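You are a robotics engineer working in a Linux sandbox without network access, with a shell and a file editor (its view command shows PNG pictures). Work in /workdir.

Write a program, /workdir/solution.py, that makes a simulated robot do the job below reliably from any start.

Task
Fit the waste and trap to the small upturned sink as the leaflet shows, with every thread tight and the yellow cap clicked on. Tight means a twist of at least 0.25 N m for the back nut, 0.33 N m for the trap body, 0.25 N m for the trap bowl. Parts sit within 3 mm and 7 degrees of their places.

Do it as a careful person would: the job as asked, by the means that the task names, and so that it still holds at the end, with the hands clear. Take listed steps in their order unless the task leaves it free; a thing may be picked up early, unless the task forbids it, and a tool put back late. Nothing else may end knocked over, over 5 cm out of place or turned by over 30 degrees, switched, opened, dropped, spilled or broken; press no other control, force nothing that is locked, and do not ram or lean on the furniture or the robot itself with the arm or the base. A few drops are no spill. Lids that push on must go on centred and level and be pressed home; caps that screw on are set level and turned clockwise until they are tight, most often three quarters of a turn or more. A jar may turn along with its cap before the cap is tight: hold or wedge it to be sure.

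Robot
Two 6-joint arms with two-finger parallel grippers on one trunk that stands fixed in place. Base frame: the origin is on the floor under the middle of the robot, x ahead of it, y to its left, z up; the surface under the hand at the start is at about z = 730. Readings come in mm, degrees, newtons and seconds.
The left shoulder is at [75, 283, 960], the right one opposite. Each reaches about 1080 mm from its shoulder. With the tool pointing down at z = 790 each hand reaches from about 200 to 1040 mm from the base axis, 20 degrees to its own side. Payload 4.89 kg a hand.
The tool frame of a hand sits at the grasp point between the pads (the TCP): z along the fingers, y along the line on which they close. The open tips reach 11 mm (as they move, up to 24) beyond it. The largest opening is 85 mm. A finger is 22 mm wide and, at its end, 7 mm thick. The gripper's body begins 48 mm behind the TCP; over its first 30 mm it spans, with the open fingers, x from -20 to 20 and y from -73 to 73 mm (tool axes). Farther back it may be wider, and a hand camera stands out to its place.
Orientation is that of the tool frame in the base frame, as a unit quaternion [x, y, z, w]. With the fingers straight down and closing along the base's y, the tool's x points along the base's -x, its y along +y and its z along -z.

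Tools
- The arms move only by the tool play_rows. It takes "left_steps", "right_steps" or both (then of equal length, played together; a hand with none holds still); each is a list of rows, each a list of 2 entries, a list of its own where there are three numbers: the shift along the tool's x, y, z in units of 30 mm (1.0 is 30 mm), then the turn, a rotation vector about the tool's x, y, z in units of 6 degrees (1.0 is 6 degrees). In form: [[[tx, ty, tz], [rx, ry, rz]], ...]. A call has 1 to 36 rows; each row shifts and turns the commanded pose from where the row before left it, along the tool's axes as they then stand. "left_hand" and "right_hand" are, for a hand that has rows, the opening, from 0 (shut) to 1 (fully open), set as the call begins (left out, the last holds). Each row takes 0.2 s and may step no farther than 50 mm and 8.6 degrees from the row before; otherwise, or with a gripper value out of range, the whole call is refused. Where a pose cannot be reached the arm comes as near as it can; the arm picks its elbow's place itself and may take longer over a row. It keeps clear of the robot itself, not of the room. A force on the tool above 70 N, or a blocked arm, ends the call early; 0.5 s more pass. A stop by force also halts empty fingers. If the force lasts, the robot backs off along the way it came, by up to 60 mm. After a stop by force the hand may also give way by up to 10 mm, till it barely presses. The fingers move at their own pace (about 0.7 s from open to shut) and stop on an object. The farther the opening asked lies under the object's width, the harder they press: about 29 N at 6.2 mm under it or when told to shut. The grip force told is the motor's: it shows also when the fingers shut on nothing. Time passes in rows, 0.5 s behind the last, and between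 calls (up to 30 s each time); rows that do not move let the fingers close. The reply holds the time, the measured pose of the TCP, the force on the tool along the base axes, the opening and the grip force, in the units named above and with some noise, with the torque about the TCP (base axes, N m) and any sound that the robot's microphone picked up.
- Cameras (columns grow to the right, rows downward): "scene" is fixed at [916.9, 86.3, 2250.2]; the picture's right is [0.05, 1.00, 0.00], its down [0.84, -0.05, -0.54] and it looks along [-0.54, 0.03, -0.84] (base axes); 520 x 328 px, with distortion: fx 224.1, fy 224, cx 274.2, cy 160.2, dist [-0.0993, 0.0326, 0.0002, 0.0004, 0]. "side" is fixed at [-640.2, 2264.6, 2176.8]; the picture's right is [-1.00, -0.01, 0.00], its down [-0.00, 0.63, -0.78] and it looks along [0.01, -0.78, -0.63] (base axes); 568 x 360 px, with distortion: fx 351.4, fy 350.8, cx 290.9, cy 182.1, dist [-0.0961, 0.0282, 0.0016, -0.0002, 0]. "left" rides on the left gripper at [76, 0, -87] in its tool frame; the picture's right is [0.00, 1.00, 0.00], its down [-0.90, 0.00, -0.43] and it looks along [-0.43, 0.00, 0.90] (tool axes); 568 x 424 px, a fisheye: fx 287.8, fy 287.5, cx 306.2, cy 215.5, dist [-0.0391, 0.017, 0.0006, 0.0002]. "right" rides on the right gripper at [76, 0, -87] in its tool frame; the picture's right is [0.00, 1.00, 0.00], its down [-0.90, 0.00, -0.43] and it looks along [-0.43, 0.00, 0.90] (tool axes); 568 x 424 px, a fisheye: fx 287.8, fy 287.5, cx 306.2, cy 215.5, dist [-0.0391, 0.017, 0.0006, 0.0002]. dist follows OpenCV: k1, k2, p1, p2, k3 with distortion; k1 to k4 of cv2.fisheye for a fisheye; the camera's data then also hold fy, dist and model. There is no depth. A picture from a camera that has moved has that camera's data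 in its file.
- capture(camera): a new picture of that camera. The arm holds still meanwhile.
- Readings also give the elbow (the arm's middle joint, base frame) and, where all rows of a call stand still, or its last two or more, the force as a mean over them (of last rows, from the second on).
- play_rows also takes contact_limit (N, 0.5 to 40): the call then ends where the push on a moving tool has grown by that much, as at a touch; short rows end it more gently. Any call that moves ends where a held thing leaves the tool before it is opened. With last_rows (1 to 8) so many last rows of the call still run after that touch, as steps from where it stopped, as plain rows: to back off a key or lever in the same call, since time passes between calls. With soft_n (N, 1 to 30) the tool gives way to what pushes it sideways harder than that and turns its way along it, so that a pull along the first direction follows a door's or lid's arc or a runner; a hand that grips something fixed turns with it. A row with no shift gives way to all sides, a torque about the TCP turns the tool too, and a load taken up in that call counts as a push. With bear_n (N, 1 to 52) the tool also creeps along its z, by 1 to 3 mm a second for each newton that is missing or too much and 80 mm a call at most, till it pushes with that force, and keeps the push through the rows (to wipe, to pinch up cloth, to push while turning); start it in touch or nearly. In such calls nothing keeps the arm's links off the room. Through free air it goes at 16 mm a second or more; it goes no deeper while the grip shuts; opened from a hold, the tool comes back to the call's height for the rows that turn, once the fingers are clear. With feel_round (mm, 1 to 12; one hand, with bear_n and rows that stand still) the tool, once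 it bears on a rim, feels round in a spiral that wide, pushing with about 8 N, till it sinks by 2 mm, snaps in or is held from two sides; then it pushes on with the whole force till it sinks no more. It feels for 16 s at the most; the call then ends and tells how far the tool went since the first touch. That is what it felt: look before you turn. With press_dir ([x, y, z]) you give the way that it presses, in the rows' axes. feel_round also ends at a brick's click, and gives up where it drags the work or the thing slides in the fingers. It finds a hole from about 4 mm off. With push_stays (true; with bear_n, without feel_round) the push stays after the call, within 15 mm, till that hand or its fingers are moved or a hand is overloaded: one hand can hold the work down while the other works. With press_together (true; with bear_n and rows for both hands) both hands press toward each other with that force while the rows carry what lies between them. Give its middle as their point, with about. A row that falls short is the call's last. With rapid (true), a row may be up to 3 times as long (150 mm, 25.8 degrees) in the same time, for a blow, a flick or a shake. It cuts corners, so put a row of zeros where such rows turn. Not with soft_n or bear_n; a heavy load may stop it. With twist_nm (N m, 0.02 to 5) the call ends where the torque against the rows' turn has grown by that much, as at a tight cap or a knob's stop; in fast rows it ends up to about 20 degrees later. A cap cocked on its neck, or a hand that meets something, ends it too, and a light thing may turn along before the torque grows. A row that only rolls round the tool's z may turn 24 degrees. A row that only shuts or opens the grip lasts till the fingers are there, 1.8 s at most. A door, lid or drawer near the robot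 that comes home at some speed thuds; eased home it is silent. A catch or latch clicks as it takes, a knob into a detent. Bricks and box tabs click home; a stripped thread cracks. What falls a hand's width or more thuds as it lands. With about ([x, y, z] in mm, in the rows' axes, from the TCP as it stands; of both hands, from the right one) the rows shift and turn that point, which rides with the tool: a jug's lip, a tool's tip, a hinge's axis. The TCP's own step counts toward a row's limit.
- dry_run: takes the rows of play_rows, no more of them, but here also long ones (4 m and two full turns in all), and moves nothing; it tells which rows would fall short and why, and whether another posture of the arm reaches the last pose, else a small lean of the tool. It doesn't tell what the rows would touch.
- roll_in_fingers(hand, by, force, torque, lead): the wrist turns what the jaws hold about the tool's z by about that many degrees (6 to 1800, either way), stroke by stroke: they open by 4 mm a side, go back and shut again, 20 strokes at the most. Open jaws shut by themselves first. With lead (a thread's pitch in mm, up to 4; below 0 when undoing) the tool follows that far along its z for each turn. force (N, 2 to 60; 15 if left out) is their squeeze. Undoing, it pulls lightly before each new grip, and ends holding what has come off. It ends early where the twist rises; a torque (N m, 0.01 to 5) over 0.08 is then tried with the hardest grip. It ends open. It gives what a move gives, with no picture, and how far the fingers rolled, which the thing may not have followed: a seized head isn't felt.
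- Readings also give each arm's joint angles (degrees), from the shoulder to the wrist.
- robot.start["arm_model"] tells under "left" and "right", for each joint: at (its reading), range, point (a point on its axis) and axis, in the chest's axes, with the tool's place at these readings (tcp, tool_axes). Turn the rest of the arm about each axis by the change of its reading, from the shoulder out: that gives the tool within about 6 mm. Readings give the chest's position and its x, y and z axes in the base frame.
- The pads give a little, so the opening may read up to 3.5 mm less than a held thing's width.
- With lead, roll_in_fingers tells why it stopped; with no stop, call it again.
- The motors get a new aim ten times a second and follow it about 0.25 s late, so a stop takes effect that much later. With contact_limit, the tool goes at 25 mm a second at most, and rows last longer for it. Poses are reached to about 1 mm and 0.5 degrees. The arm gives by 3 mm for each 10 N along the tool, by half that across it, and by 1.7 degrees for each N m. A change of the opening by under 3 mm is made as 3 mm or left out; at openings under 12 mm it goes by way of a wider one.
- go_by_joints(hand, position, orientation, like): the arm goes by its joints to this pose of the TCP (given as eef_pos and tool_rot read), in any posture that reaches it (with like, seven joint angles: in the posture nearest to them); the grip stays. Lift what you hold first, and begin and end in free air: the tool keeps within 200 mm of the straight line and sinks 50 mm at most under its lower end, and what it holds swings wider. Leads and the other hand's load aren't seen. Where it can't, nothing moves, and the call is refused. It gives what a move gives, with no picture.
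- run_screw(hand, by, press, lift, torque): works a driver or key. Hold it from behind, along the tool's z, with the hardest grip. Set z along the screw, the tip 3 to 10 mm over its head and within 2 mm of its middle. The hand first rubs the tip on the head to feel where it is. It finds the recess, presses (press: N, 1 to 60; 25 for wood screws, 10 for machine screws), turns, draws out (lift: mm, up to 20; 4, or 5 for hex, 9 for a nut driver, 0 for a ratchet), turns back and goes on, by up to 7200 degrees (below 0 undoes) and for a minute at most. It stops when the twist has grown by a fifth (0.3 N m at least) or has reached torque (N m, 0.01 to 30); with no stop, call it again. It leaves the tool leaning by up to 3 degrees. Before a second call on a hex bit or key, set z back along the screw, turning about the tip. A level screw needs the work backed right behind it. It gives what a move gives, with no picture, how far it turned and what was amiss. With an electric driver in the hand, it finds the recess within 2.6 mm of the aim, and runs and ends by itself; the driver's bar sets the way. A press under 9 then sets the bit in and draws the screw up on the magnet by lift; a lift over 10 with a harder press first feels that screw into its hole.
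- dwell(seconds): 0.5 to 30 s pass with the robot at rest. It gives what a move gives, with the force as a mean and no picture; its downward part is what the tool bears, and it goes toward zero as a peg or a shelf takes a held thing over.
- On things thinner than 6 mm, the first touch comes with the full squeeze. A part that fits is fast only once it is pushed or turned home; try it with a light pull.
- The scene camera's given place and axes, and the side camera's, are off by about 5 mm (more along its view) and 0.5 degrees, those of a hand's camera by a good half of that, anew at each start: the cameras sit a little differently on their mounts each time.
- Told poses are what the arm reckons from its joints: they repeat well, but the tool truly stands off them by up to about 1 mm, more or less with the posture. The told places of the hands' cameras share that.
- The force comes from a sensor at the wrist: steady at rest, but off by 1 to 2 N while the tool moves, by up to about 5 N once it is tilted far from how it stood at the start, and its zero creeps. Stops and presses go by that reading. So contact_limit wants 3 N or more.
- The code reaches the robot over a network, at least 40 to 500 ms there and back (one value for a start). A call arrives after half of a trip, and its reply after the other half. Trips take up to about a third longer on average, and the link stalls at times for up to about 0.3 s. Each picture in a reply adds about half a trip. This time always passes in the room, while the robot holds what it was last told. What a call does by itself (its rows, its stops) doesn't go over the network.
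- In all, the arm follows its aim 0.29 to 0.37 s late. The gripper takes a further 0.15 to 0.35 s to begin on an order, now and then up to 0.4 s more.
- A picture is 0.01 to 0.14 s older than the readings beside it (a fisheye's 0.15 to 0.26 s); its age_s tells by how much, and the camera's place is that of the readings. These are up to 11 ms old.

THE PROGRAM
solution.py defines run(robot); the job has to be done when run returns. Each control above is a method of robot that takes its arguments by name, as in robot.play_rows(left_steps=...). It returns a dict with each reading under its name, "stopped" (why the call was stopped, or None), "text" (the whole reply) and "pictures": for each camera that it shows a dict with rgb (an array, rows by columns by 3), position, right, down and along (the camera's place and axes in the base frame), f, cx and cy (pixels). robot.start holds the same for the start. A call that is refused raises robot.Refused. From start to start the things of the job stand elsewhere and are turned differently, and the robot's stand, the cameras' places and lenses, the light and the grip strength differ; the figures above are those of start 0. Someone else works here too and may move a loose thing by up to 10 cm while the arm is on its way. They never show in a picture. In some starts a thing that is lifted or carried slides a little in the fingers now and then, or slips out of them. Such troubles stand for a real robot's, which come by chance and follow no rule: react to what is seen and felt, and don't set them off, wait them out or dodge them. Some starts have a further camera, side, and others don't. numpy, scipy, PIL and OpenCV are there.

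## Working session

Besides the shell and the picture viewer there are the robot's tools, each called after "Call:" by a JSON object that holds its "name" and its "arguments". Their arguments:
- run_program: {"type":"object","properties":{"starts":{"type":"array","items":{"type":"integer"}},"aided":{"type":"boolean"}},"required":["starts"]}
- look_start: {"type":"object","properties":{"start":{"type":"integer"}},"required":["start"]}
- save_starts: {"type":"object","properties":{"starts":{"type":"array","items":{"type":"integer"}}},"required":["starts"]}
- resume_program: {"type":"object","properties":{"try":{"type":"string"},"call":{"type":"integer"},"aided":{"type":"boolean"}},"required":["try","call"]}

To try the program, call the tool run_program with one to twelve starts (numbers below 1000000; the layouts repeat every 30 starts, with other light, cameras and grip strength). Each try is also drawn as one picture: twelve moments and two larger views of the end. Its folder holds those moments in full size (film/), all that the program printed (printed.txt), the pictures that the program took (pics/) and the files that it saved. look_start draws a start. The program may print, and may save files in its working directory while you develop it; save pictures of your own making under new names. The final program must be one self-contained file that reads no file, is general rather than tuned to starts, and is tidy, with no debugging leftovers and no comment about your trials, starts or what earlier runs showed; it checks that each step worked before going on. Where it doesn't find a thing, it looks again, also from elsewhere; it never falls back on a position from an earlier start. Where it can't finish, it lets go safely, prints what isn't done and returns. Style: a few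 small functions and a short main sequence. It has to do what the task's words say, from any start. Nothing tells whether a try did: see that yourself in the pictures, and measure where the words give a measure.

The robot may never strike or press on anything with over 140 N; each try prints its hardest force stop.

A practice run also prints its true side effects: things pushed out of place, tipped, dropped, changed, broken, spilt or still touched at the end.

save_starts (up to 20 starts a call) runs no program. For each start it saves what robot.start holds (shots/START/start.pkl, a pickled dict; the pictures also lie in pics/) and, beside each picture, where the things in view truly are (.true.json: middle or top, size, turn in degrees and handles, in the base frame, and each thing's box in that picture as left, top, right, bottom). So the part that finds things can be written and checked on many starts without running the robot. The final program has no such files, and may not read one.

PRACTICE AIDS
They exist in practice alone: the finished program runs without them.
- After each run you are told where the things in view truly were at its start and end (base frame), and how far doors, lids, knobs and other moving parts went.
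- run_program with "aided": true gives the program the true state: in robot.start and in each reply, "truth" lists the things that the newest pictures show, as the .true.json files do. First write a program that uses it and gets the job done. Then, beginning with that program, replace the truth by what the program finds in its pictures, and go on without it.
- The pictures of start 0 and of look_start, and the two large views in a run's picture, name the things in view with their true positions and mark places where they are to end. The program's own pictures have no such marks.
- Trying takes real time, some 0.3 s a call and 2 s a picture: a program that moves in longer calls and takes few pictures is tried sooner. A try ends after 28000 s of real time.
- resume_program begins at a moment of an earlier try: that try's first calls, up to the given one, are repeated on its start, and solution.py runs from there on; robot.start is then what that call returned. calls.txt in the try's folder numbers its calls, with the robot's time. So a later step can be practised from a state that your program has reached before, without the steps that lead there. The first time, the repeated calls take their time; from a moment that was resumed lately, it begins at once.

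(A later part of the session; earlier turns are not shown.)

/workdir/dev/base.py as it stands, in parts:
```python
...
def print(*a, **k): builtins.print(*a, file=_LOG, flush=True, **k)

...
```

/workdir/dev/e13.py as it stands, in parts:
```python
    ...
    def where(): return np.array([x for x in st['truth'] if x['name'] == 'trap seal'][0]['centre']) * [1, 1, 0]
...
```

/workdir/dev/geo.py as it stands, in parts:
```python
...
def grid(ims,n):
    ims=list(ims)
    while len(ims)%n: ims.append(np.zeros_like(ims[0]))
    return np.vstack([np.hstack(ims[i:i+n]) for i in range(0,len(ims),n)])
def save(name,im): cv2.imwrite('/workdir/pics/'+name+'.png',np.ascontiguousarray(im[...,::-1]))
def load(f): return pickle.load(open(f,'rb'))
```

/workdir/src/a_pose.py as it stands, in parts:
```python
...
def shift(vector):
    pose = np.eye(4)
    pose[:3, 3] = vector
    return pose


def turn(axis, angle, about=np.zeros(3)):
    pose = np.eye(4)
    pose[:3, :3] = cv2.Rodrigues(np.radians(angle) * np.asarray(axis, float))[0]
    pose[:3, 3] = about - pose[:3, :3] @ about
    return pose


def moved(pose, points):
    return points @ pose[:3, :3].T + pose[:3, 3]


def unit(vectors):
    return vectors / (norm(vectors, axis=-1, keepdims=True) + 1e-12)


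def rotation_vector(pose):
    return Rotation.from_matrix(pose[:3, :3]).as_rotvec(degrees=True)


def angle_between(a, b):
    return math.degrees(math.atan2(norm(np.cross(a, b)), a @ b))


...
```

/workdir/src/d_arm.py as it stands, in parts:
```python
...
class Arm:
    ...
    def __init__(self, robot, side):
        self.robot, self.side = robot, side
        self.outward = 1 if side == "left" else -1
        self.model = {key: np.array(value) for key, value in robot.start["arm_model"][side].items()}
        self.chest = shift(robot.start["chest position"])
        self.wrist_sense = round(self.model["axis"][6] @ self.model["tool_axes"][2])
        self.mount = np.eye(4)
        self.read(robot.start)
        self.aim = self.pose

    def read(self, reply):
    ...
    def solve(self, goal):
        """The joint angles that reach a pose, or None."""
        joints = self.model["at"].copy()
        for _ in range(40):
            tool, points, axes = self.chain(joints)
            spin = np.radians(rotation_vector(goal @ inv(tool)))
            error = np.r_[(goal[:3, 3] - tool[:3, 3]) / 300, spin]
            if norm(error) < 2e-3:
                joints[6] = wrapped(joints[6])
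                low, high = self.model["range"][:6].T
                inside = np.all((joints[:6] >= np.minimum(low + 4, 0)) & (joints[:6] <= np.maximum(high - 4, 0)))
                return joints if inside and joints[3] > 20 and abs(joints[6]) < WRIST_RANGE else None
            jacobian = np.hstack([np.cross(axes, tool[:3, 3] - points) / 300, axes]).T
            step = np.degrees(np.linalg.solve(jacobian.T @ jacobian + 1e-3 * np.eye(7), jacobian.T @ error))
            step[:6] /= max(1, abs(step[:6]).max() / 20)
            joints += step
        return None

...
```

View /workdir/pics/sheet.png

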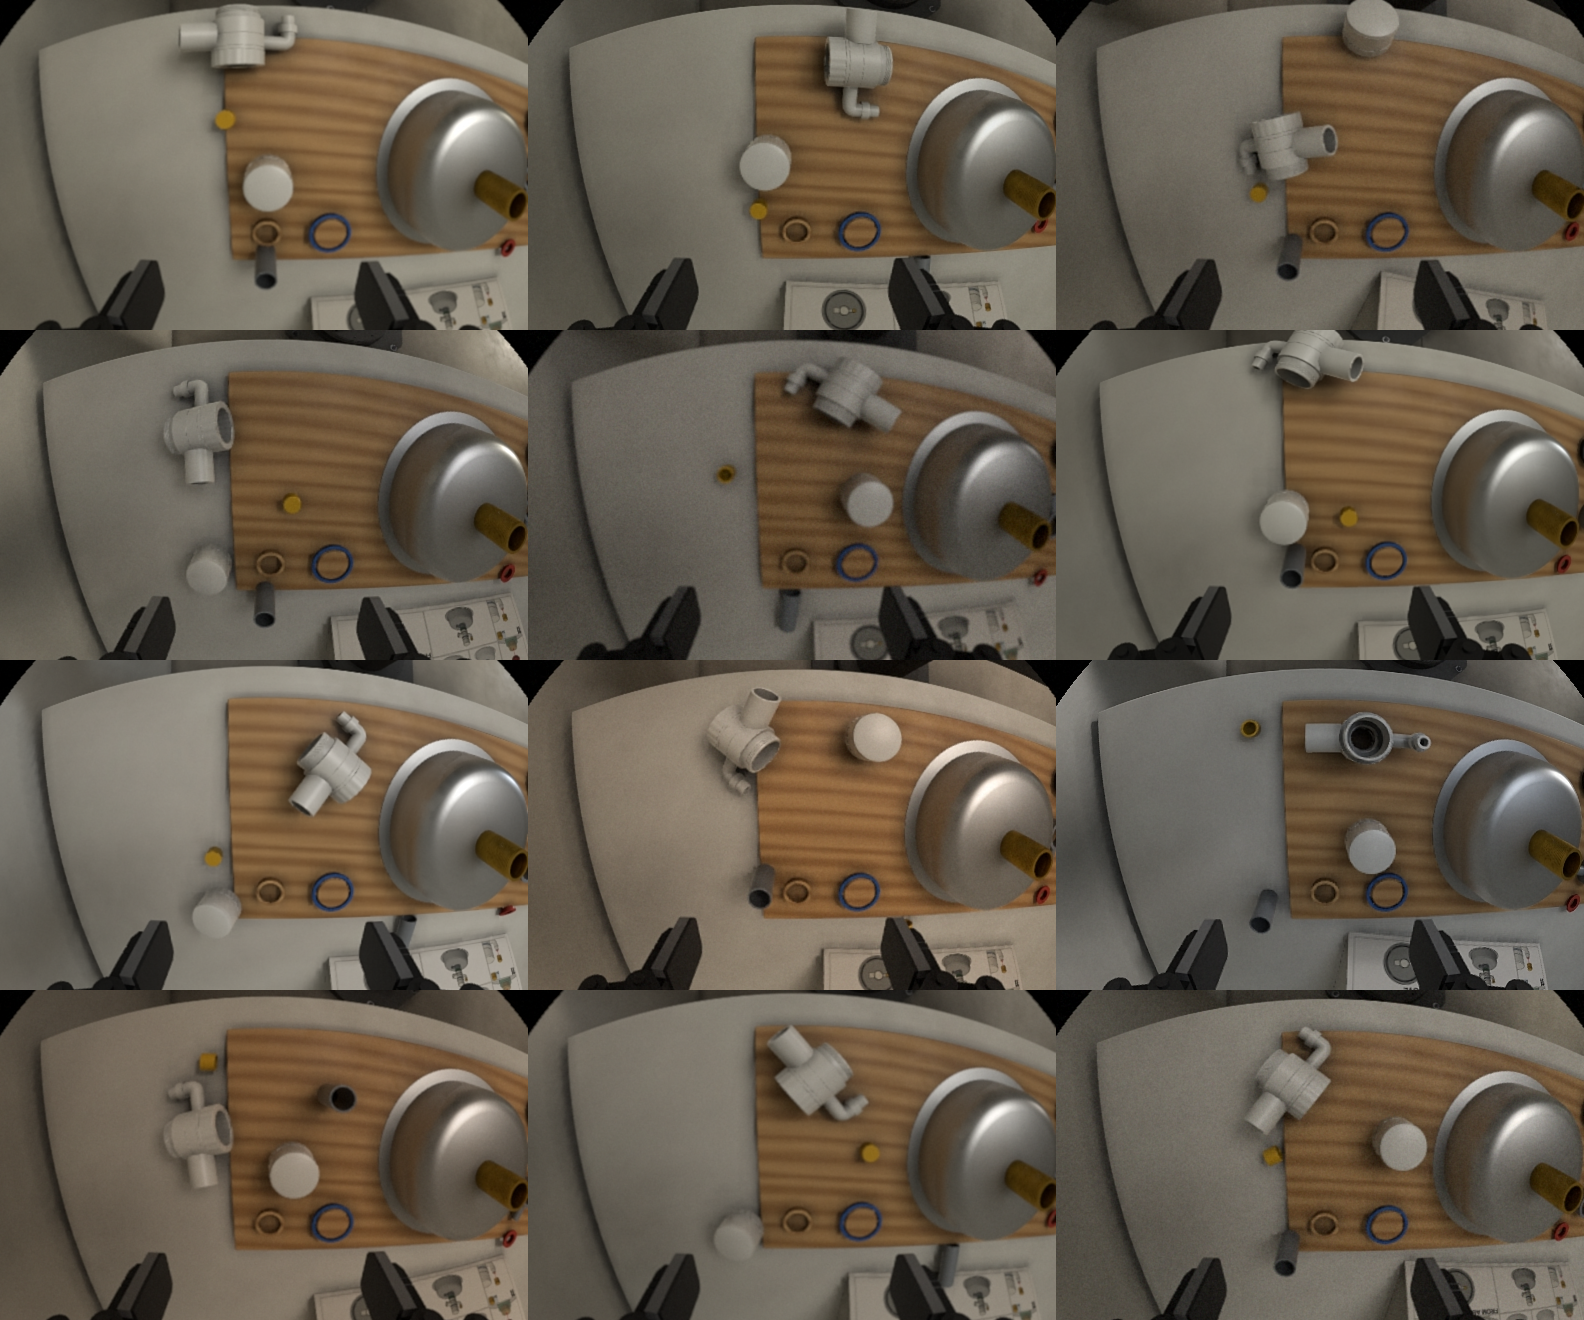

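```bash
cd /workdir && cat > src/b_shape.py <<'E'


# ---------------------------------------------------------------- shapes

def pipe(bottom, top, outer, inner=0.0, x=0.0):
    """An upright pipe; a pipe is its two ends and its two radii."""
    return [x, 0, bottom, x, 0, top, outer, inner]


def branch(start, end, z, outer, inner=0.0):
    return [start, 0, z, end, 0, z, outer, inner]


class Shape:
    """A union of pipes in its own frame."""

    def __init__(self, *pipes, spacing=3.0):
        pipes = np.array(pipes, float)
        self.base, self.outer, self.inner = pipes[:, :3], pipes[:, 6], pipes[:, 7]
        self.length = norm(pipes[:, 3:6] - self.base, axis=1)
        self.axis = unit(pipes[:, 3:6] - self.base)
        self.spacing = spacing
        rims, skin, core = [], [], []
        for k, (length, outer, inner) in enumerate(zip(self.length, self.outer, self.inner)):
            rims += [self.circle(k, at, radius, spacing) for at in (0, length) for radius in (outer, inner) if radius]
            skin += [self.circle(k, at, outer, 5)[0] for at in np.linspace(0, length, 2 + int(length / 5))]
            middle = max((outer + inner) / 2, outer - 5)
            count = 1 + int(length / 12)
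            core += [self.circle(k, (at + 0.5) * length / count, middle, 4 * spacing)[0] for at in range(count)]
        self.rims, self.tangents = (np.vstack(column) for column in zip(*rims))
        self.skin, self.core = np.vstack(skin), np.vstack(core)
        self.radius = norm(self.skin, axis=1).max()

    def circle(self, k, at, radius, spacing):
        angles = np.linspace(0, 2 * np.pi, 4 * max(2, round(radius * 1.6 / spacing)), endpoint=False)[:, None]
        spokes = np.cos(angles) * Y + np.sin(angles) * np.cross(self.axis[k], Y)
        return self.base[k] + at * self.axis[k] + radius * spokes, np.cross(self.axis[k], spokes)

    def distance(self, points):
        """How far each point lies outside the material."""
        offsets = points[:, None] - self.base
        along = (offsets * self.axis).sum(-1)
        radial = np.sqrt(np.maximum((offsets ** 2).sum(-1) - along ** 2, 0))
        across = np.maximum(radial - self.outer, np.where(self.inner > 0, self.inner - radial, -np.inf))
        beyond = np.maximum(-along, along - self.length)
        outside = np.hypot(np.maximum(across, 0), np.maximum(beyond, 0))
        return (outside + np.minimum(np.maximum(across, beyond), 0)).min(1)

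    def hides(self, points, eye, skin=0.3):
        """Whether material lies between each point and the eye."""
        rays = eye - points
        along = points @ self.axis.T - (self.base * self.axis).sum(1)
        rate = rays @ self.axis.T + 1e-9
        ends = (skin - along) / rate, (self.length - skin - along) / rate
        enter, leave = np.maximum(np.minimum(*ends), 0), np.minimum(np.maximum(*ends), 1)
        a = (rays ** 2).sum(1)[:, None] - rate ** 2 + 1e-6
        b = (points * rays).sum(1)[:, None] - rays @ self.base.T - along * rate
        c = ((points[:, None] - self.base) ** 2).sum(-1) - along ** 2
        first, nearest, last = (c + t * (2 * b + t * a) for t in (enter, np.clip(-b / a, enter, leave), leave))
        in_wall = (self.inner == 0) | (np.maximum(first, last) > (self.inner + skin) ** 2)
        return ((enter < leave) & (nearest < (self.outer - skin) ** 2) & in_wall).any(1)

    def outline(self, eye):
        """Points on the edges that an eye sees, and the edges' directions."""
        points, tangents = [self.rims], [self.tangents]
        for base, axis, length, outer in zip(self.base, self.axis, self.length, self.outer):
            toward = eye - base - (eye - base) @ axis * axis
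            cosine = outer / norm(toward)
            if cosine < 1:
                count = max(1, round(length / self.spacing))
                line = base + np.outer((np.arange(count) + 0.5) * length / count, axis) + outer * cosine * unit(toward)
                side = outer * math.sqrt(1 - cosine ** 2) * unit(cross(axis, toward))
                points += [line + side, line - side]
                tangents.append(np.tile(axis, (2 * count, 1)))
        points, tangents = np.vstack(points), np.vstack(tangents)
        seen = ~self.hides(points, eye) & (abs((tangents * unit(eye - points)).sum(1)) < 0.95)
        return points[seen], tangents[seen]


def fingertip(width):
    """How far the fingertips reach beyond the TCP at an opening."""
    return math.sqrt(57.1 ** 2 - (width / 2 - 4.9) ** 2) - 33.3


def hand_blocks(width):
    """The gripper as blocks, each given by its eight corners in the tool frame."""
    half, tip = width / 2, fingertip(width)
    finger = [(11, (half, half + 7, tip), (half, half + 7, tip - 38)),
              (8, (half + 7, half + 13, tip - 6), (half + 7, half + 13, tip - 38)),
              (19.5, (half, half + 31, tip - 40), (half - 2, half + 31, tip - 55)),
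              (14, (half + 17, half + 31, tip - 50), (52, 70, -88)),
              (19.5, (half - 2, half + 12, tip - 48), (6, 22, -80))]
    blocks = [[[x, side * y, z] for *ys, z in ends for y in ys for x in (-reach, reach)]
              for reach, *ends in finger for side in (-1, 1)]
    for xs, reach, zs in (((-20, 20), 42, (-48, -100)), ((-38, 38), 38, (-97, -200)), ((-55, -30), 16, (-82, -122))):
        blocks.append([[x, y, z] for z in zs for y in (-reach, reach) for x in xs])
    return np.array(blocks, float)
E
python3 - <<'E'
p='/workdir/src/a_pose.py'
s=open(p).read()
s=s.replace('''def rotation_vector''','''def cross(a, b):
    return a[..., [1, 2, 0]] * b[..., [2, 0, 1]] - a[..., [2, 0, 1]] * b[..., [1, 2, 0]]


def rotation_vector''').replace('np.cross','cross')
open(p,'w').write(s)
for p in ('/workdir/src/b_shape.py','/workdir/src/d_arm.py'):
    s=open(p).read().replace('np.cross','cross'); open(p,'w').write(s)
E
cat > src/c_view.py <<'E'


# ---------------------------------------------------------------- pictures

def sample(image, pixels):
    """The image's values at an array of (column, row) places."""
    flat = pixels.reshape(len(pixels), -1, 2).astype(np.float32)
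    values = cv2.remap(image, flat, None, cv2.INTER_LINEAR, borderMode=cv2.BORDER_REPLICATE)
    return values.reshape(pixels.shape[:-1] + image.shape[2:])


class View:
    """A picture of a hand's camera, with the pixels that the gripper leaves free."""

    def __init__(self, picture, hand, width, mount):
        self.lens, self.hand = picture, hand
        self.told = shift(picture["position"])
        self.told[:3, :3] = np.transpose([picture["right"], picture["down"], picture["along"]])
        self.remount(mount)
        rgb = picture["rgb"].astype(np.float32)
        rows, columns = np.indices(rgb.shape[:2])
        free = (np.hypot(columns - picture["cx"], rows - picture["cy"]) < 1.01 * picture["f"]).astype(np.uint8)
        free[[0, -1]] = free[:, [0, -1]] = 0
        for block in hand_blocks(width)[:-2]:
            edges = (block[:, None, None] + block[:, None] * np.array([0, 1, 2])[:, None]) / np.array([1, 2, 3])[:, None]
            pixels = self.project(moved(hand, edges.reshape(-1, 3)))
            cv2.fillConvexPoly(free, cv2.convexHull(pixels.astype(np.int32)), 0)
        self.free = cv2.erode(free, np.ones((7, 7), np.uint8)).astype(np.float32)
        self.image = cv2.GaussianBlur(rgb, (0, 0), 0.7) / white_of(rgb[self.free > 0])
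        slope = norm(self.image[:, 2:] - self.image[:, :-2], axis=2)
        self.grain = np.percentile(slope[self.free[:, 1:-1] > 0], 35) + 0.004

    def remount(self, mount):
        self.camera = self.told @ mount
        self.eye = self.camera[:3, 3]

    def project(self, points):
        local = (points - self.eye) @ self.camera[:3, :3]
        aside = np.hypot(local[..., 0], local[..., 1]) + 1e-9
        angle = np.arctan2(aside, local[..., 2])
        scale = angle * np.polyval([*self.lens["dist"][::-1], 1], np.minimum(angle, 1.3) ** 2) / aside
        return local[..., :2] * scale[..., None] * (self.lens["f"], self.lens["fy"]) + (self.lens["cx"], self.lens["cy"])

    def outline(self, shape, pose, others=()):
        """The shape's edges that show in this picture: points, pixels and normals in the picture."""
        points, tangents = shape.outline(moved(inv(pose), self.eye))
        points, tangents = moved(pose, points), tangents @ pose[:3, :3].T
        pixels = self.project(points)
        seen = sample(self.free, pixels) > 0.9
        for other, place in others:
            back = inv(place)
            seen &= ~other.hides(moved(back, points), moved(back, self.eye), skin=1.0)
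        normals = unit(self.project(points + tangents / 2) - pixels)[:, ::-1] * (1, -1)
        return points[seen], pixels[seen], normals[seen]

    def edges(self, pixels, normals, reach):
        """For each pixel, how far along its normal the likeliest edge lies, and how clear it is (0 to 1)."""
        steps = np.arange(-reach - 4, reach + 4.1, 0.5)
        line = pixels[:, None] + steps[:, None] * normals[:, None]
        along = normals[:, None, ::-1] * (1, -1)
        profile = sum(sample(self.image, line + side * along) for side in (-1.7, 0, 1.7)) / 3
        slope = norm(profile[:, 4:] - profile[:, :-4], axis=2)
        before, ridge, after = slope[:, 5:-7], slope[:, 6:-6], slope[:, 7:-5]
        rise = np.maximum(ridge - np.minimum(slope[:, :-12], slope[:, 12:]), 0) ** 2
        clear = rise / (rise + (2 * self.grain) ** 2) * ((ridge >= before) & (ridge > after))
        best = np.arange(len(pixels)), np.argmax(clear * rise ** 0.15 * np.exp(-2 * (steps[8:-8] / reach) ** 2), axis=1)
        fine = (after - before)[best] / np.maximum((2 * ridge - before - after)[best], 1e-6) / 4
        return steps[8:-8][best[1]] + np.clip(fine, -0.25, 0.25), clear[best]

    def measure(self, shape, pose, reach, others=()):
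        """Edge points, how each one's pixel moves with it, its miss in pixels, and its weight."""
        points, pixels, normals = self.outline(shape, pose, others)
        if not len(points):
            return points, points, np.zeros(0), np.zeros(0)
        miss, clear = self.edges(pixels, normals, reach)
        pull = ((self.project(points[:, None] + np.eye(3) / 10) - pixels[:, None]) * normals[:, None]).sum(-1) * 10
        return points, pull, miss, clear / (1 + (3 * miss / reach) ** 2)


def white_of(colours):
    """The colour of the grey surfaces, which are the brighter of the least tinted pixels."""
    colours = colours[::7]
    tint = (colours.max(1) - colours.min(1)) / (colours.max(1) + 1)
    plain = colours[(tint < 0.33) & (colours[:, 1] > 0.5 * np.percentile(colours[:, 1], 90))]
    return np.median(plain if len(plain) > 100 else colours, axis=0) + 1


def fit(shape, pose, views, slack=(10, 10, 10, 20, 20, 20), reaches=(8, 6, 4, 3, 2, 2), others=()):
    """Move a shape until its edges lie on those of the pictures; slack is how far it may be off, by axis."""
    change, stiffness = np.zeros(6), np.diag(1 / np.square(slack))
    for reach in reaches:
        points, pull, miss, weight = map(np.concatenate, zip(*(view.measure(shape, pose, reach, others) for view in views)))
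        jacobian = np.hstack([pull, np.radians(cross(points - pose[:3, 3], pull))])
        weighted = jacobian.T * weight / reach ** 2
        step = np.linalg.solve(weighted @ jacobian + stiffness, weighted @ miss - stiffness @ change)
        change += step
        pose = shift(step[:3]) @ turn(step[3:], 1, pose[:3, 3]) @ pose
    return pose


def calibrate(shape, pose, views):
    """The camera's true seat on its mount, and the shape's pose, from several views of an upright shape."""
    mount, change = np.eye(4), np.zeros(9)
    stiffness = np.diag(1 / np.square([30, 30, 30, 3, 3, 3, 0.3, 0.3, 0.3]))
    for reach in (14, 10, 8, 6, 4, 3, 2, 2, 2):
        matrix, vector = stiffness.copy(), -stiffness @ change
        for view in views:
            points, pull, miss, weight = view.measure(shape, pose, reach)
            axes = view.camera[:3, :3]
            jacobian = np.hstack([pull, -pull @ axes, -np.radians(cross(points - view.eye, pull)) @ axes])
            weighted = jacobian.T * weight / reach ** 2
            matrix, vector = matrix + weighted @ jacobian, vector + weighted @ miss
        step = np.linalg.solve(matrix, vector)
        change += step
        pose, mount = shift(step[:3]) @ pose, mount @ shift(step[3:6]) @ turn(step[6:], 1)
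        for view in views:
            view.remount(mount)
    return mount, pose
E
cat > dev/lib.py <<'E'
import sys, pickle, glob, time
sys.path.insert(0,'/workdir/dev')
_src=''.join(open(f).read() for f in sorted(glob.glob('/workdir/src/*.py')))
open('/tmp/all.py','w').write(_src)
exec(compile(_src,'/tmp/all.py','exec'))
from geo import grid, save, bright, load
np.set_printoptions(precision=2,suppress=True,linewidth=200)
STARTS=[0,2,31,33,34,35,37,38,39,43,44,54,56,57]
def mk(v,mount=np.eye(4)): return View(v['pic'],v['pose'],v['w'],mount)
def tr(d,name): return [t for t in d['truth'] if t['name']==name][0]
def crop(view,centre,items,half=45,size=300,raw=False):
    c=view.project(np.array(centre,float)); h=half*view.lens['f']/norm(centre-view.eye); k=size/(2*h)
    M=np.array([[k,0,size/2-k*c[0]],[0,k,size/2-k*c[1]]])
    im=np.clip(view.lens['rgb']/np.percentile(view.lens['rgb'],99)*255,0,255)*(0.6+0.4*view.free[...,None])
    im=cv2.warpAffine(im.astype(np.uint8),M,(size,size),flags=cv2.INTER_CUBIC)
    for shape,pose in items:
        for p in view.outline(shape,pose)[1]@M[:,:2].T+M[:,2]:
            cv2.circle(im,(int(p[0]*16),int(p[1]*16)),16,(255,0,255),-1,cv2.LINE_AA,4)
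    return im
E
cat > dev/t_cal.py <<'E'
from lib import *
TAIL=Shape(pipe(-64.5,0,19.5,15.5),spacing=2)
ims=[];cal={}
for n in STARTS:
    d=load(f'/workdir/data/{n}.pkl'); S=np.array(tr(d,'small upturned sink')['centre'])*[1,1,0]+Z*882
    for side in('left','right'):
        V=[mk(v) for v in d['views'] if v['tag']=='tail' and v['side']==side]
        t=time.time(); m,p=calibrate(TAIL,shift(S),V); t=time.time()-t
        each=[fit(TAIL,p,[v],(3,3,.01,.01,.01,.01),(3,2,2))[:2,3]-p[:2,3] for v in V]
        cal[n,side]=m,p
        print(n,side,'tail',p[:3,3]-S,'mount',m[:3,3],rotation_vector(m),'rms',np.sqrt(np.mean(np.square(each))).round(2),'grain',round(V[0].grain,3),round(t,2))
        if n in(0,37) and side=='right' or n==44 and side=='left': ims+=[crop(v,p[:3,3]-Z*20,[(TAIL,p)],45,280) for v in V]
save('sheet',grid(ims,6)); pickle.dump(cal,open('/workdir/data/cal.pkl','wb'))
E
cd dev && python3 t_cal.py
```

```text
0 left tail [-0.4   0.49 -0.7 ] mount [ 0.2  -1.29 -2.2 ] [-0.62 -0.09 -0.08] rms 0.09 grain 0.028 0.05
0 right tail [ 0.71  0.73 -0.52] mount [1.1  0.37 1.86] [-0.63  0.31  0.18] rms 0.09 grain 0.023 0.06
2 left tail [-0.03  0.    0.06] mount [-0.81  1.71  5.17] [-0.63  0.05  0.05] rms 0.11 grain 0.022 0.05
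2 right tail [ 0.14  1.07 -0.25] mount [-1.5   0.21 -1.37] [-0.65  0.09  0.21] rms 0.1 grain 0.027 0.05
31 left tail [ 0.1   0.28 -0.18] mount [-1.94  0.48 -4.17] [-0.53  0.08  0.13] rms 0.11 grain 0.017 0.05
31 right tail [-0.58 -0.41 -0.14] mount [ 3.45 -1.2   0.43] [-0.55  0.01 -0.04] rms 0.09 grain 0.019 0.05
33 left tail [ 0.24  0.18 -0.75] mount [-0.55 -1.49 -6.2 ] [-0.46  0.06  0.05] rms 0.09 grain 0.02 0.06
33 right tail [-1.09  0.03 -0.16] mount [ 0.64 -0.29  1.21] [-0.67  0.11  0.02] rms 0.09 grain 0.023 0.06
34 left tail [-0.11 -0.2  -0.62] mount [-0.13  0.88 -4.2 ] [-0.43 -0.11 -0.05] rms 0.12 grain 0.02 0.06
34 right tail [-0.27  1.82 -0.07] mount [ 2.52 -0.83  2.28] [-0.74 -0.02 -0.04] rms 0.1 grain 0.027 0.06
35 left tail [ 0.04  0.12 -0.09] mount [ 0.14 -1.92 -1.45] [-0.43  0.1   0.02] rms 0.08 grain 0.03 0.06
35 right tail [ 0.6  -0.51  0.11] mount [ 0.42 -4.54 -4.17] [-0.59 -0.08 -0.02] rms 0.08 grain 0.024 0.06
37 left tail [ 0.45  0.52 -0.12] mount [-5.28  0.06 -3.04] [-0.46  0.08  0.12] rms 0.06 grain 0.019 0.05
37 right tail [ 0.12  0.5  -0.03] mount [ 2.62 -0.16 -9.07] [-0.44  0.11  0.06] rms 0.2 grain 0.034 0.06
38 left tail [ 0.05  0.52 -0.13] mount [ 1.61 -2.79 -2.78] [-0.48  0.11  0.06] rms 0.09 grain 0.029 0.06
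38 right tail [-0.03 -0.13 -0.56] mount [ 1.46 -0.77 -8.89] [-0.57  0.1   0.14] rms 0.1 grain 0.019 0.06
39 left tail [-0.16  0.72 -0.2 ] mount [ 1.4  -0.5  -5.04] [-0.59  0.06 -0.07] rms 0.16 grain 0.019 0.06
39 right tail [ 0.6  -0.24 -0.37] mount [ 0.11 -2.19 -1.35] [-0.73 -0.02 -0.13] rms 0.12 grain 0.016 0.06
43 left tail [ 0.17 -0.05  0.1 ] mount [-0.49 -2.86 -0.14] [-0.5   0.06  0.06] rms 0.09 grain 0.022 0.06
43 right tail [ 1.33  0.03 -0.18] mount [ 1.55 -1.18 -6.6 ] [-0.6   0.08  0.11] rms 0.09 grain 0.025 0.06
44 left tail [-0.35  0.86 -0.58] mount [ 0.42  0.36 -3.22] [-0.56  0.02  0.1 ] rms 0.1 grain 0.023 0.06
44 right tail [-0.48 -0.47 -0.6 ] mount [ 2.08 -1.59 -4.45] [-0.52  0.1   0.1 ] rms 0.08 grain 0.025 0.06
54 left tail [ 0.21  0.26 -0.12] mount [-2.46  1.73 -1.8 ] [-0.43 -0.13 -0.1 ] rms 0.09 grain 0.023 0.05
54 right tail [-0.72  0.93 -0.53] mount [ 0.06 -2.3   0.25] [-0.58  0.15  0.13] rms 0.09 grain 0.022 0.05
56 left tail [-0.29 -0.41 -0.5 ] mount [ 1.29 -0.02 -2.93] [-0.64  0.13  0.08] rms 0.07 grain 0.022 0.05
56 right tail [-0.6  -1.04 -0.16] mount [-0.22 -2.53  1.03] [-0.82  0.04  0.01] rms 0.09 grain 0.022 0.06
57 left tail [-0.08  0.06 -0.07] mount [1.75 0.86 6.51] [-0.62  0.16  0.06] rms 0.1 grain 0.019 0.06
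57 right tail [-0.06  1.34  0.69] mount [ 2.04 -4.73 -2.26] [-0.57  0.16  0.12] rms 0.09 grain 0.032 0.06
```

View /workdir/pics/sheet.png

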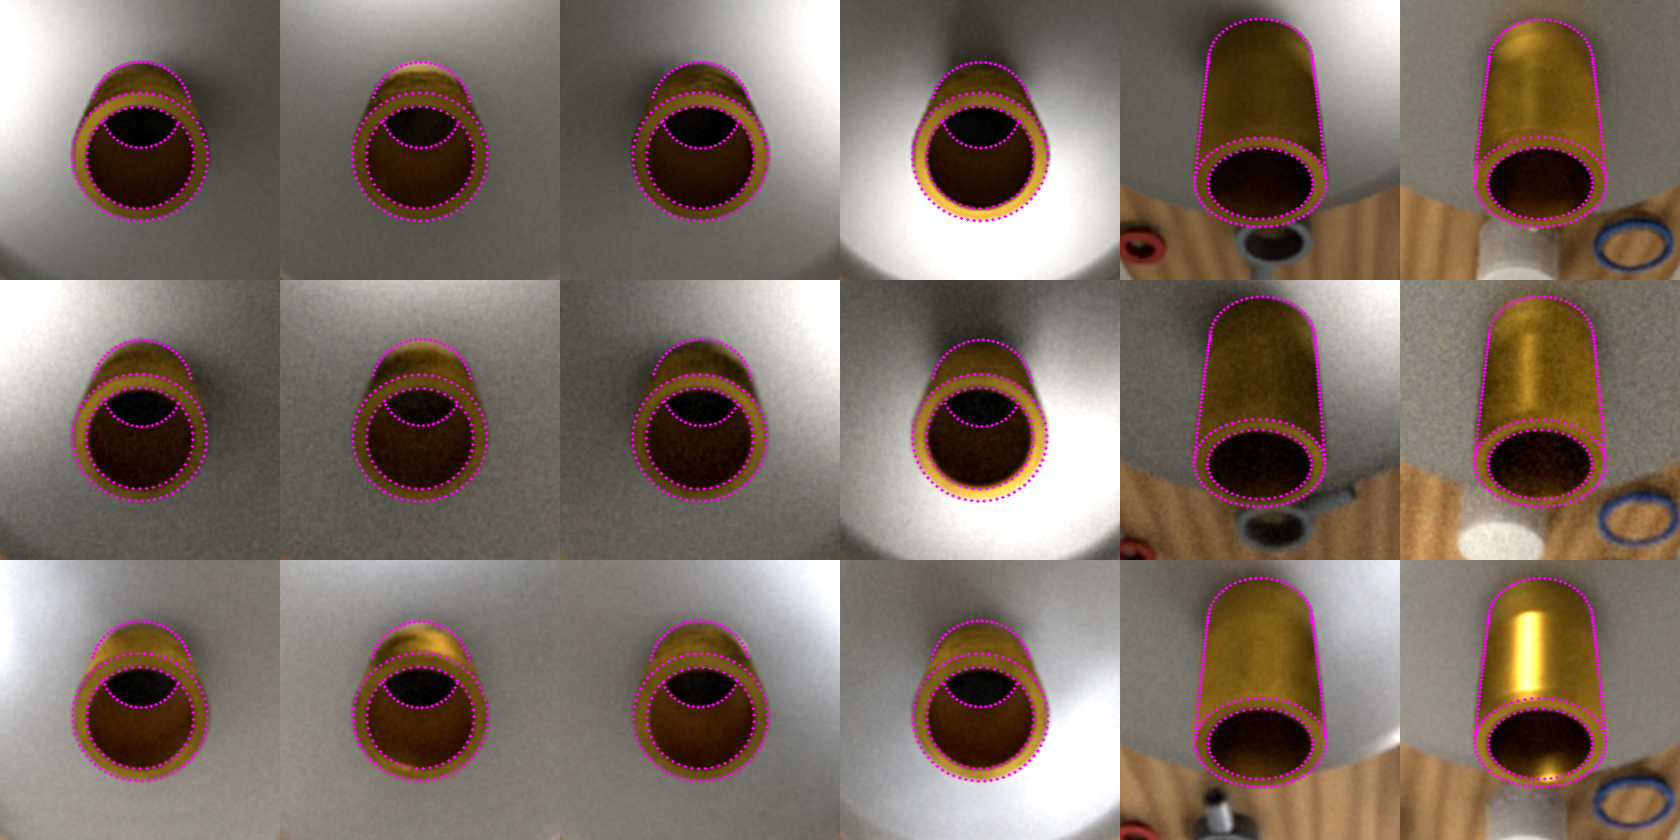

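```bash
cd /workdir/dev && cat > t_cal2.py <<'E'
from lib import *
D={n:load(f'/workdir/data/{n}.pkl') for n in STARTS}
VV={(n,s):[mk(v) for v in D[n]['views'] if v['tag']=='tail' and v['side']==s] for n in STARTS for s in('left','right')}
def test(L,ro,ri,hole):
    TAIL=Shape(pipe(-L,0,ro,ri),spacing=2)
    if hole is not None:
        m=(TAIL.rims[:,2]<-10)&(norm(TAIL.rims[:,:2],axis=1)<17)
        if hole: TAIL.rims[m,2]=-hole
        else: TAIL.rims,TAIL.tangents=TAIL.rims[~m],TAIL.tangents[~m]
    out=[];res=[]
    for (n,s),V in VV.items():
        S=np.array(tr(D[n],'small upturned sink')['centre'])*[1,1,0]+Z*882
        for v in V: v.remount(np.eye(4))
        m,p=calibrate(TAIL,shift(S),V)
        out.append(np.r_[p[:3,3]-S,m[:3,3],rotation_vector(m)])
        res.append(np.mean(np.concatenate([v.measure(TAIL,p,2)[3] for v in V])))
    print(L,ro,ri,hole,np.mean(out,0),np.std(out,0),np.mean(res).round(3))
for a in [(64.5,19.5,15.5,None),(64.5,19.5,15.5,0),(64,19.5,15.5,0),(65,19.5,15.5,0),(65.5,19.5,15.5,0),(63.5,19.5,15.5,0),(64.5,19.3,15.5,0),(64.5,19.7,15.5,0),(64.5,19.5,15.3,0),(64.5,19.5,15.7,0),(64.5,19.5,15.5,67),(64.5,19.5,15.5,70)]: test(*a)
E
python3 t_cal2.py
```

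```text
64.5 19.5 15.5 None [-0.02  0.25 -0.24  0.41 -0.95 -2.02 -0.57  0.06  0.05] [0.48 0.61 0.3  1.75 1.61 3.6  0.1  0.09 0.09] 0.642
64.5 19.5 15.5 0 [-0.02  0.25 -0.39  0.43 -0.5  -1.7  -0.38  0.06  0.04] [0.48 0.61 0.33 1.73 1.62 3.56 0.1  0.09 0.08] 0.642
64 19.5 15.5 0 [-0.02  0.25 -0.44  0.42 -0.67 -1.52 -0.43  0.06  0.05] [0.48 0.61 0.33 1.73 1.62 3.51 0.1  0.09 0.09] 0.636
65 19.5 15.5 0 [-0.02  0.25 -0.32  0.43 -0.3  -1.92 -0.33  0.05  0.04] [0.48 0.61 0.32 1.74 1.62 3.59 0.1  0.09 0.08] 0.646
65.5 19.5 15.5 0 [-0.02  0.25 -0.26  0.44 -0.08 -2.12 -0.28  0.05  0.04] [0.48 0.61 0.31 1.74 1.62 3.61 0.1  0.09 0.08] 0.646
63.5 19.5 15.5 0 [-0.02  0.25 -0.47  0.42 -0.79 -1.39 -0.46  0.06  0.05] [0.48 0.61 0.34 1.73 1.62 3.45 0.1  0.09 0.09] 0.629
64.5 19.3 15.5 0 [-0.02  0.24 -0.35  0.46 -0.68 -0.97 -0.41  0.05  0.03] [0.48 0.61 0.32 1.73 1.61 3.55 0.1  0.08 0.07] 0.647
64.5 19.7 15.5 0 [-0.02  0.25 -0.43  0.4  -0.25 -2.34 -0.33  0.06  0.05] [0.48 0.61 0.33 1.72 1.62 3.56 0.1  0.09 0.09] 0.631
64.5 19.5 15.3 0 [-0.02  0.26 -0.29  0.4  -0.14 -0.8  -0.24  0.06  0.05] [0.48 0.61 0.32 1.71 1.6  3.57 0.1  0.09 0.09] 0.629
64.5 19.5 15.7 0 [-0.02  0.24 -0.46  0.45 -0.77 -2.58 -0.5   0.05  0.03] [0.48 0.61 0.33 1.75 1.64 3.53 0.1  0.08 0.07] 0.637
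64.5 19.5 15.5 67 [-0.02  0.25 -0.37  0.38 -0.56 -1.75 -0.41  0.07  0.05] [0.48 0.61 0.31 1.75 1.61 3.58 0.11 0.11 0.09] 0.656
64.5 19.5 15.5 70 [-0.02  0.25 -0.54  0.4  -0.02 -1.37 -0.18  0.06  0.04] [0.48 0.61 0.33 1.73 1.61 3.52 0.1  0.1  0.08] 0.623
```

```bash
cd /workdir/dev && cat > t_cal2.py <<'E'
from lib import *
D={n:load(f'/workdir/data/{n}.pkl') for n in STARTS}
VV={(n,s):[mk(v) for v in D[n]['views'] if v['tag'] in('tail','overview','survey') and v['side']==s] for n in STARTS for s in('left','right')}
def test(L,ro,ri,hole):
    TAIL=Shape(pipe(-L,0,ro,ri),spacing=2)
    out=[];res=[]
    for (n,s),V in VV.items():
        S=np.array(tr(D[n],'small upturned sink')['centre'])*[1,1,0]+Z*882
        for v in V: v.remount(np.eye(4))
        m,p=calibrate(TAIL,shift(S),V)
        out.append(np.r_[p[:3,3]-S,m[:3,3],rotation_vector(m)])
        res.append(np.mean(np.concatenate([v.measure(TAIL,p,2)[3] for v in V])))
    print(L,ro,ri,hole,np.mean(out,0),np.std(out,0),np.mean(res).round(3))
for a in [(64.5,19.5,15.5,None),(65.5,19.4,15.5,None),(66,19.4,15.5,None)]: test(*a)
E
python3 t_cal2.py
```

```text
64.5 19.5 15.5 None [-0.01  0.26 -0.16  0.56 -0.14 -1.41 -0.3   0.03 -0.03] [0.48 0.61 0.31 2.02 1.75 3.53 0.17 0.22 0.13] 0.616
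65.5 19.4 15.5 None [-0.01  0.25 -0.01  0.59  0.1  -1.46 -0.23  0.02 -0.03] [0.48 0.61 0.28 2.06 1.71 3.57 0.15 0.23 0.13] 0.625
66 19.4 15.5 None [-0.01  0.25  0.04  0.6   0.29 -1.62 -0.19  0.01 -0.03] [0.48 0.61 0.28 2.09 1.69 3.57 0.14 0.24 0.12] 0.623
```

```bash
cd /workdir/dev && cat > t_cal.py <<'E'
from lib import *
TAIL=Shape(pipe(-65.5,0,19.4,15.5),spacing=2)
cal={}
for n in STARTS:
    d=load(f'/workdir/data/{n}.pkl'); S=np.array(tr(d,'small upturned sink')['centre'])*[1,1,0]+Z*882
    for side in('left','right'):
        cal[n,side]=calibrate(TAIL,shift(S),[mk(v) for v in d['views'] if v['tag'] in('tail','overview','survey') and v['side']==side])
pickle.dump(cal,open('/workdir/data/cal.pkl','wb'))
E
python3 t_cal.py; cat > t_parts.py <<'E'
from lib import *
cal=load('/workdir/data/cal.pkl')
SH={'rubber washer':Shape(pipe(-2.5,2.5,28.5,20.5)),
'overflow collar':Shape(pipe(-11,11,26.5,20.5),branch(22,57.5,0,8.75,6)),
'back nut':Shape(pipe(-7,7,27.5,20.5)),
'tail seal':Shape(pipe(2,5.5,19,11.25),pipe(-5.5,2,14.5,11.25),spacing=2),
'trap body':Shape(pipe(-33,19.5,27.25,19),pipe(19.5,33,22.75,19),branch(20,62.8,1,16,13),branch(-20,-57,-4,7.75),pipe(-4,31,7.75,4.5,x=-57),pipe(10,19.5,10.5,4.5,x=-57)),
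'dip tube':Shape(pipe(-35,35,13.5,11)),
'trap seal':Shape(pipe(-2.5,2.5,28.5,23.7)),
'trap bowl':Shape(pipe(-24,24,28)),
'blanking cap':Shape(pipe(-9,9,11),spacing=1.5)}
OFF={'overflow collar':15.5,'trap body':-2.7}
ims=[]
for name,sh in SH.items():
    cols=[];k=0;errs=[]
    for n in STARTS:
        d=load(f'/workdir/data/{n}.pkl'); t=tr(d,name)
        if t['tilt']>3: continue
        vs=[v for v in d['views'] if v['tag']==name]; V=[mk(v,cal[n,v['side']][0]) for v in vs]
        p0=shift(t['centre'])@turn(Z,t['yaw'])@shift(-X*OFF.get(name,0))
        p=fit(sh,p0,V); errs.append(np.r_[(p-p0)[:3,3],angle_between(p[:3,2],Z)])
        for v in V: cols.append(np.median(sample(v.image,v.project(moved(p,sh.core))),0))
        if k<2: ims+=[crop(v,p[:3,3],[(sh,p)],sh.radius*1.1,280) for v in V]
        k+=1
    cols=np.array(cols); l=np.log(cols+.03)
    f=np.c_[l.mean(1),l[:,0]-l[:,1],l[:,2]-l[:,1]]
    print(name,k,'err',np.mean(errs,0),np.std(errs,0),'col',cols.mean(0),f.mean(0),f.std(0))
save('sheet',grid(ims,6))
E
python3 t_parts.py
```

```text
rubber washer 14 err [-0.43  0.1   1.28  4.5 ] [0.22 0.23 0.35 0.57] col [0.16 0.16 0.16] [-1.66 -0.    0.01] [0.13 0.02 0.03]
overflow collar 14 err [-0.38  0.16  1.01  0.61] [0.41 0.31 0.46 0.27] col [0.45 0.47 0.49] [-0.69 -0.03  0.05] [0.08 0.01 0.01]
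back nut 9 err [-0.16  0.14  1.07  1.41] [0.3  0.39 0.4  0.29] col [0.24 0.42 0.3 ] [-1.07 -0.49 -0.31] [0.09 0.04 0.03]
tail seal 13 err [-0.13  0.21  2.75  3.41] [0.24 0.38 0.61 1.14] col [0.73 0.24 0.19] [-1.04  1.06 -0.18] [0.1  0.06 0.04]
trap body 2 err [-0.25 -0.16  0.33  1.19] [0.28 0.62 0.6  0.4 ] col [0.97 0.99 1.02] [ 0.01 -0.02  0.02] [0.17 0.01 0.02]
dip tube 9 err [ 0.44 -0.11 -0.34  0.71] [0.49 0.67 1.02 0.26] col [0.56 0.54 0.52] [-0.56  0.04 -0.04] [0.12 0.05 0.05]
trap seal 14 err [-0.37  0.21  1.87  3.99] [0.44 0.55 0.5  1.49] col [0.28 0.47 0.85] [-0.67 -0.49  0.56] [0.07 0.02 0.01]
trap bowl 11 err [ 0.18  0.14 -3.32  0.57] [0.65 0.62 0.57 0.24] col [1.21 1.23 1.26] [ 0.23 -0.01  0.02] [0.06 0.01 0.01]
blanking cap 9 err [ 0.25  0.11 -0.39  2.1 ] [0.63 0.81 0.32 0.5 ] col [1.12 0.88 0.22] [-0.45  0.24 -1.28] [0.05 0.01 0.12]
```

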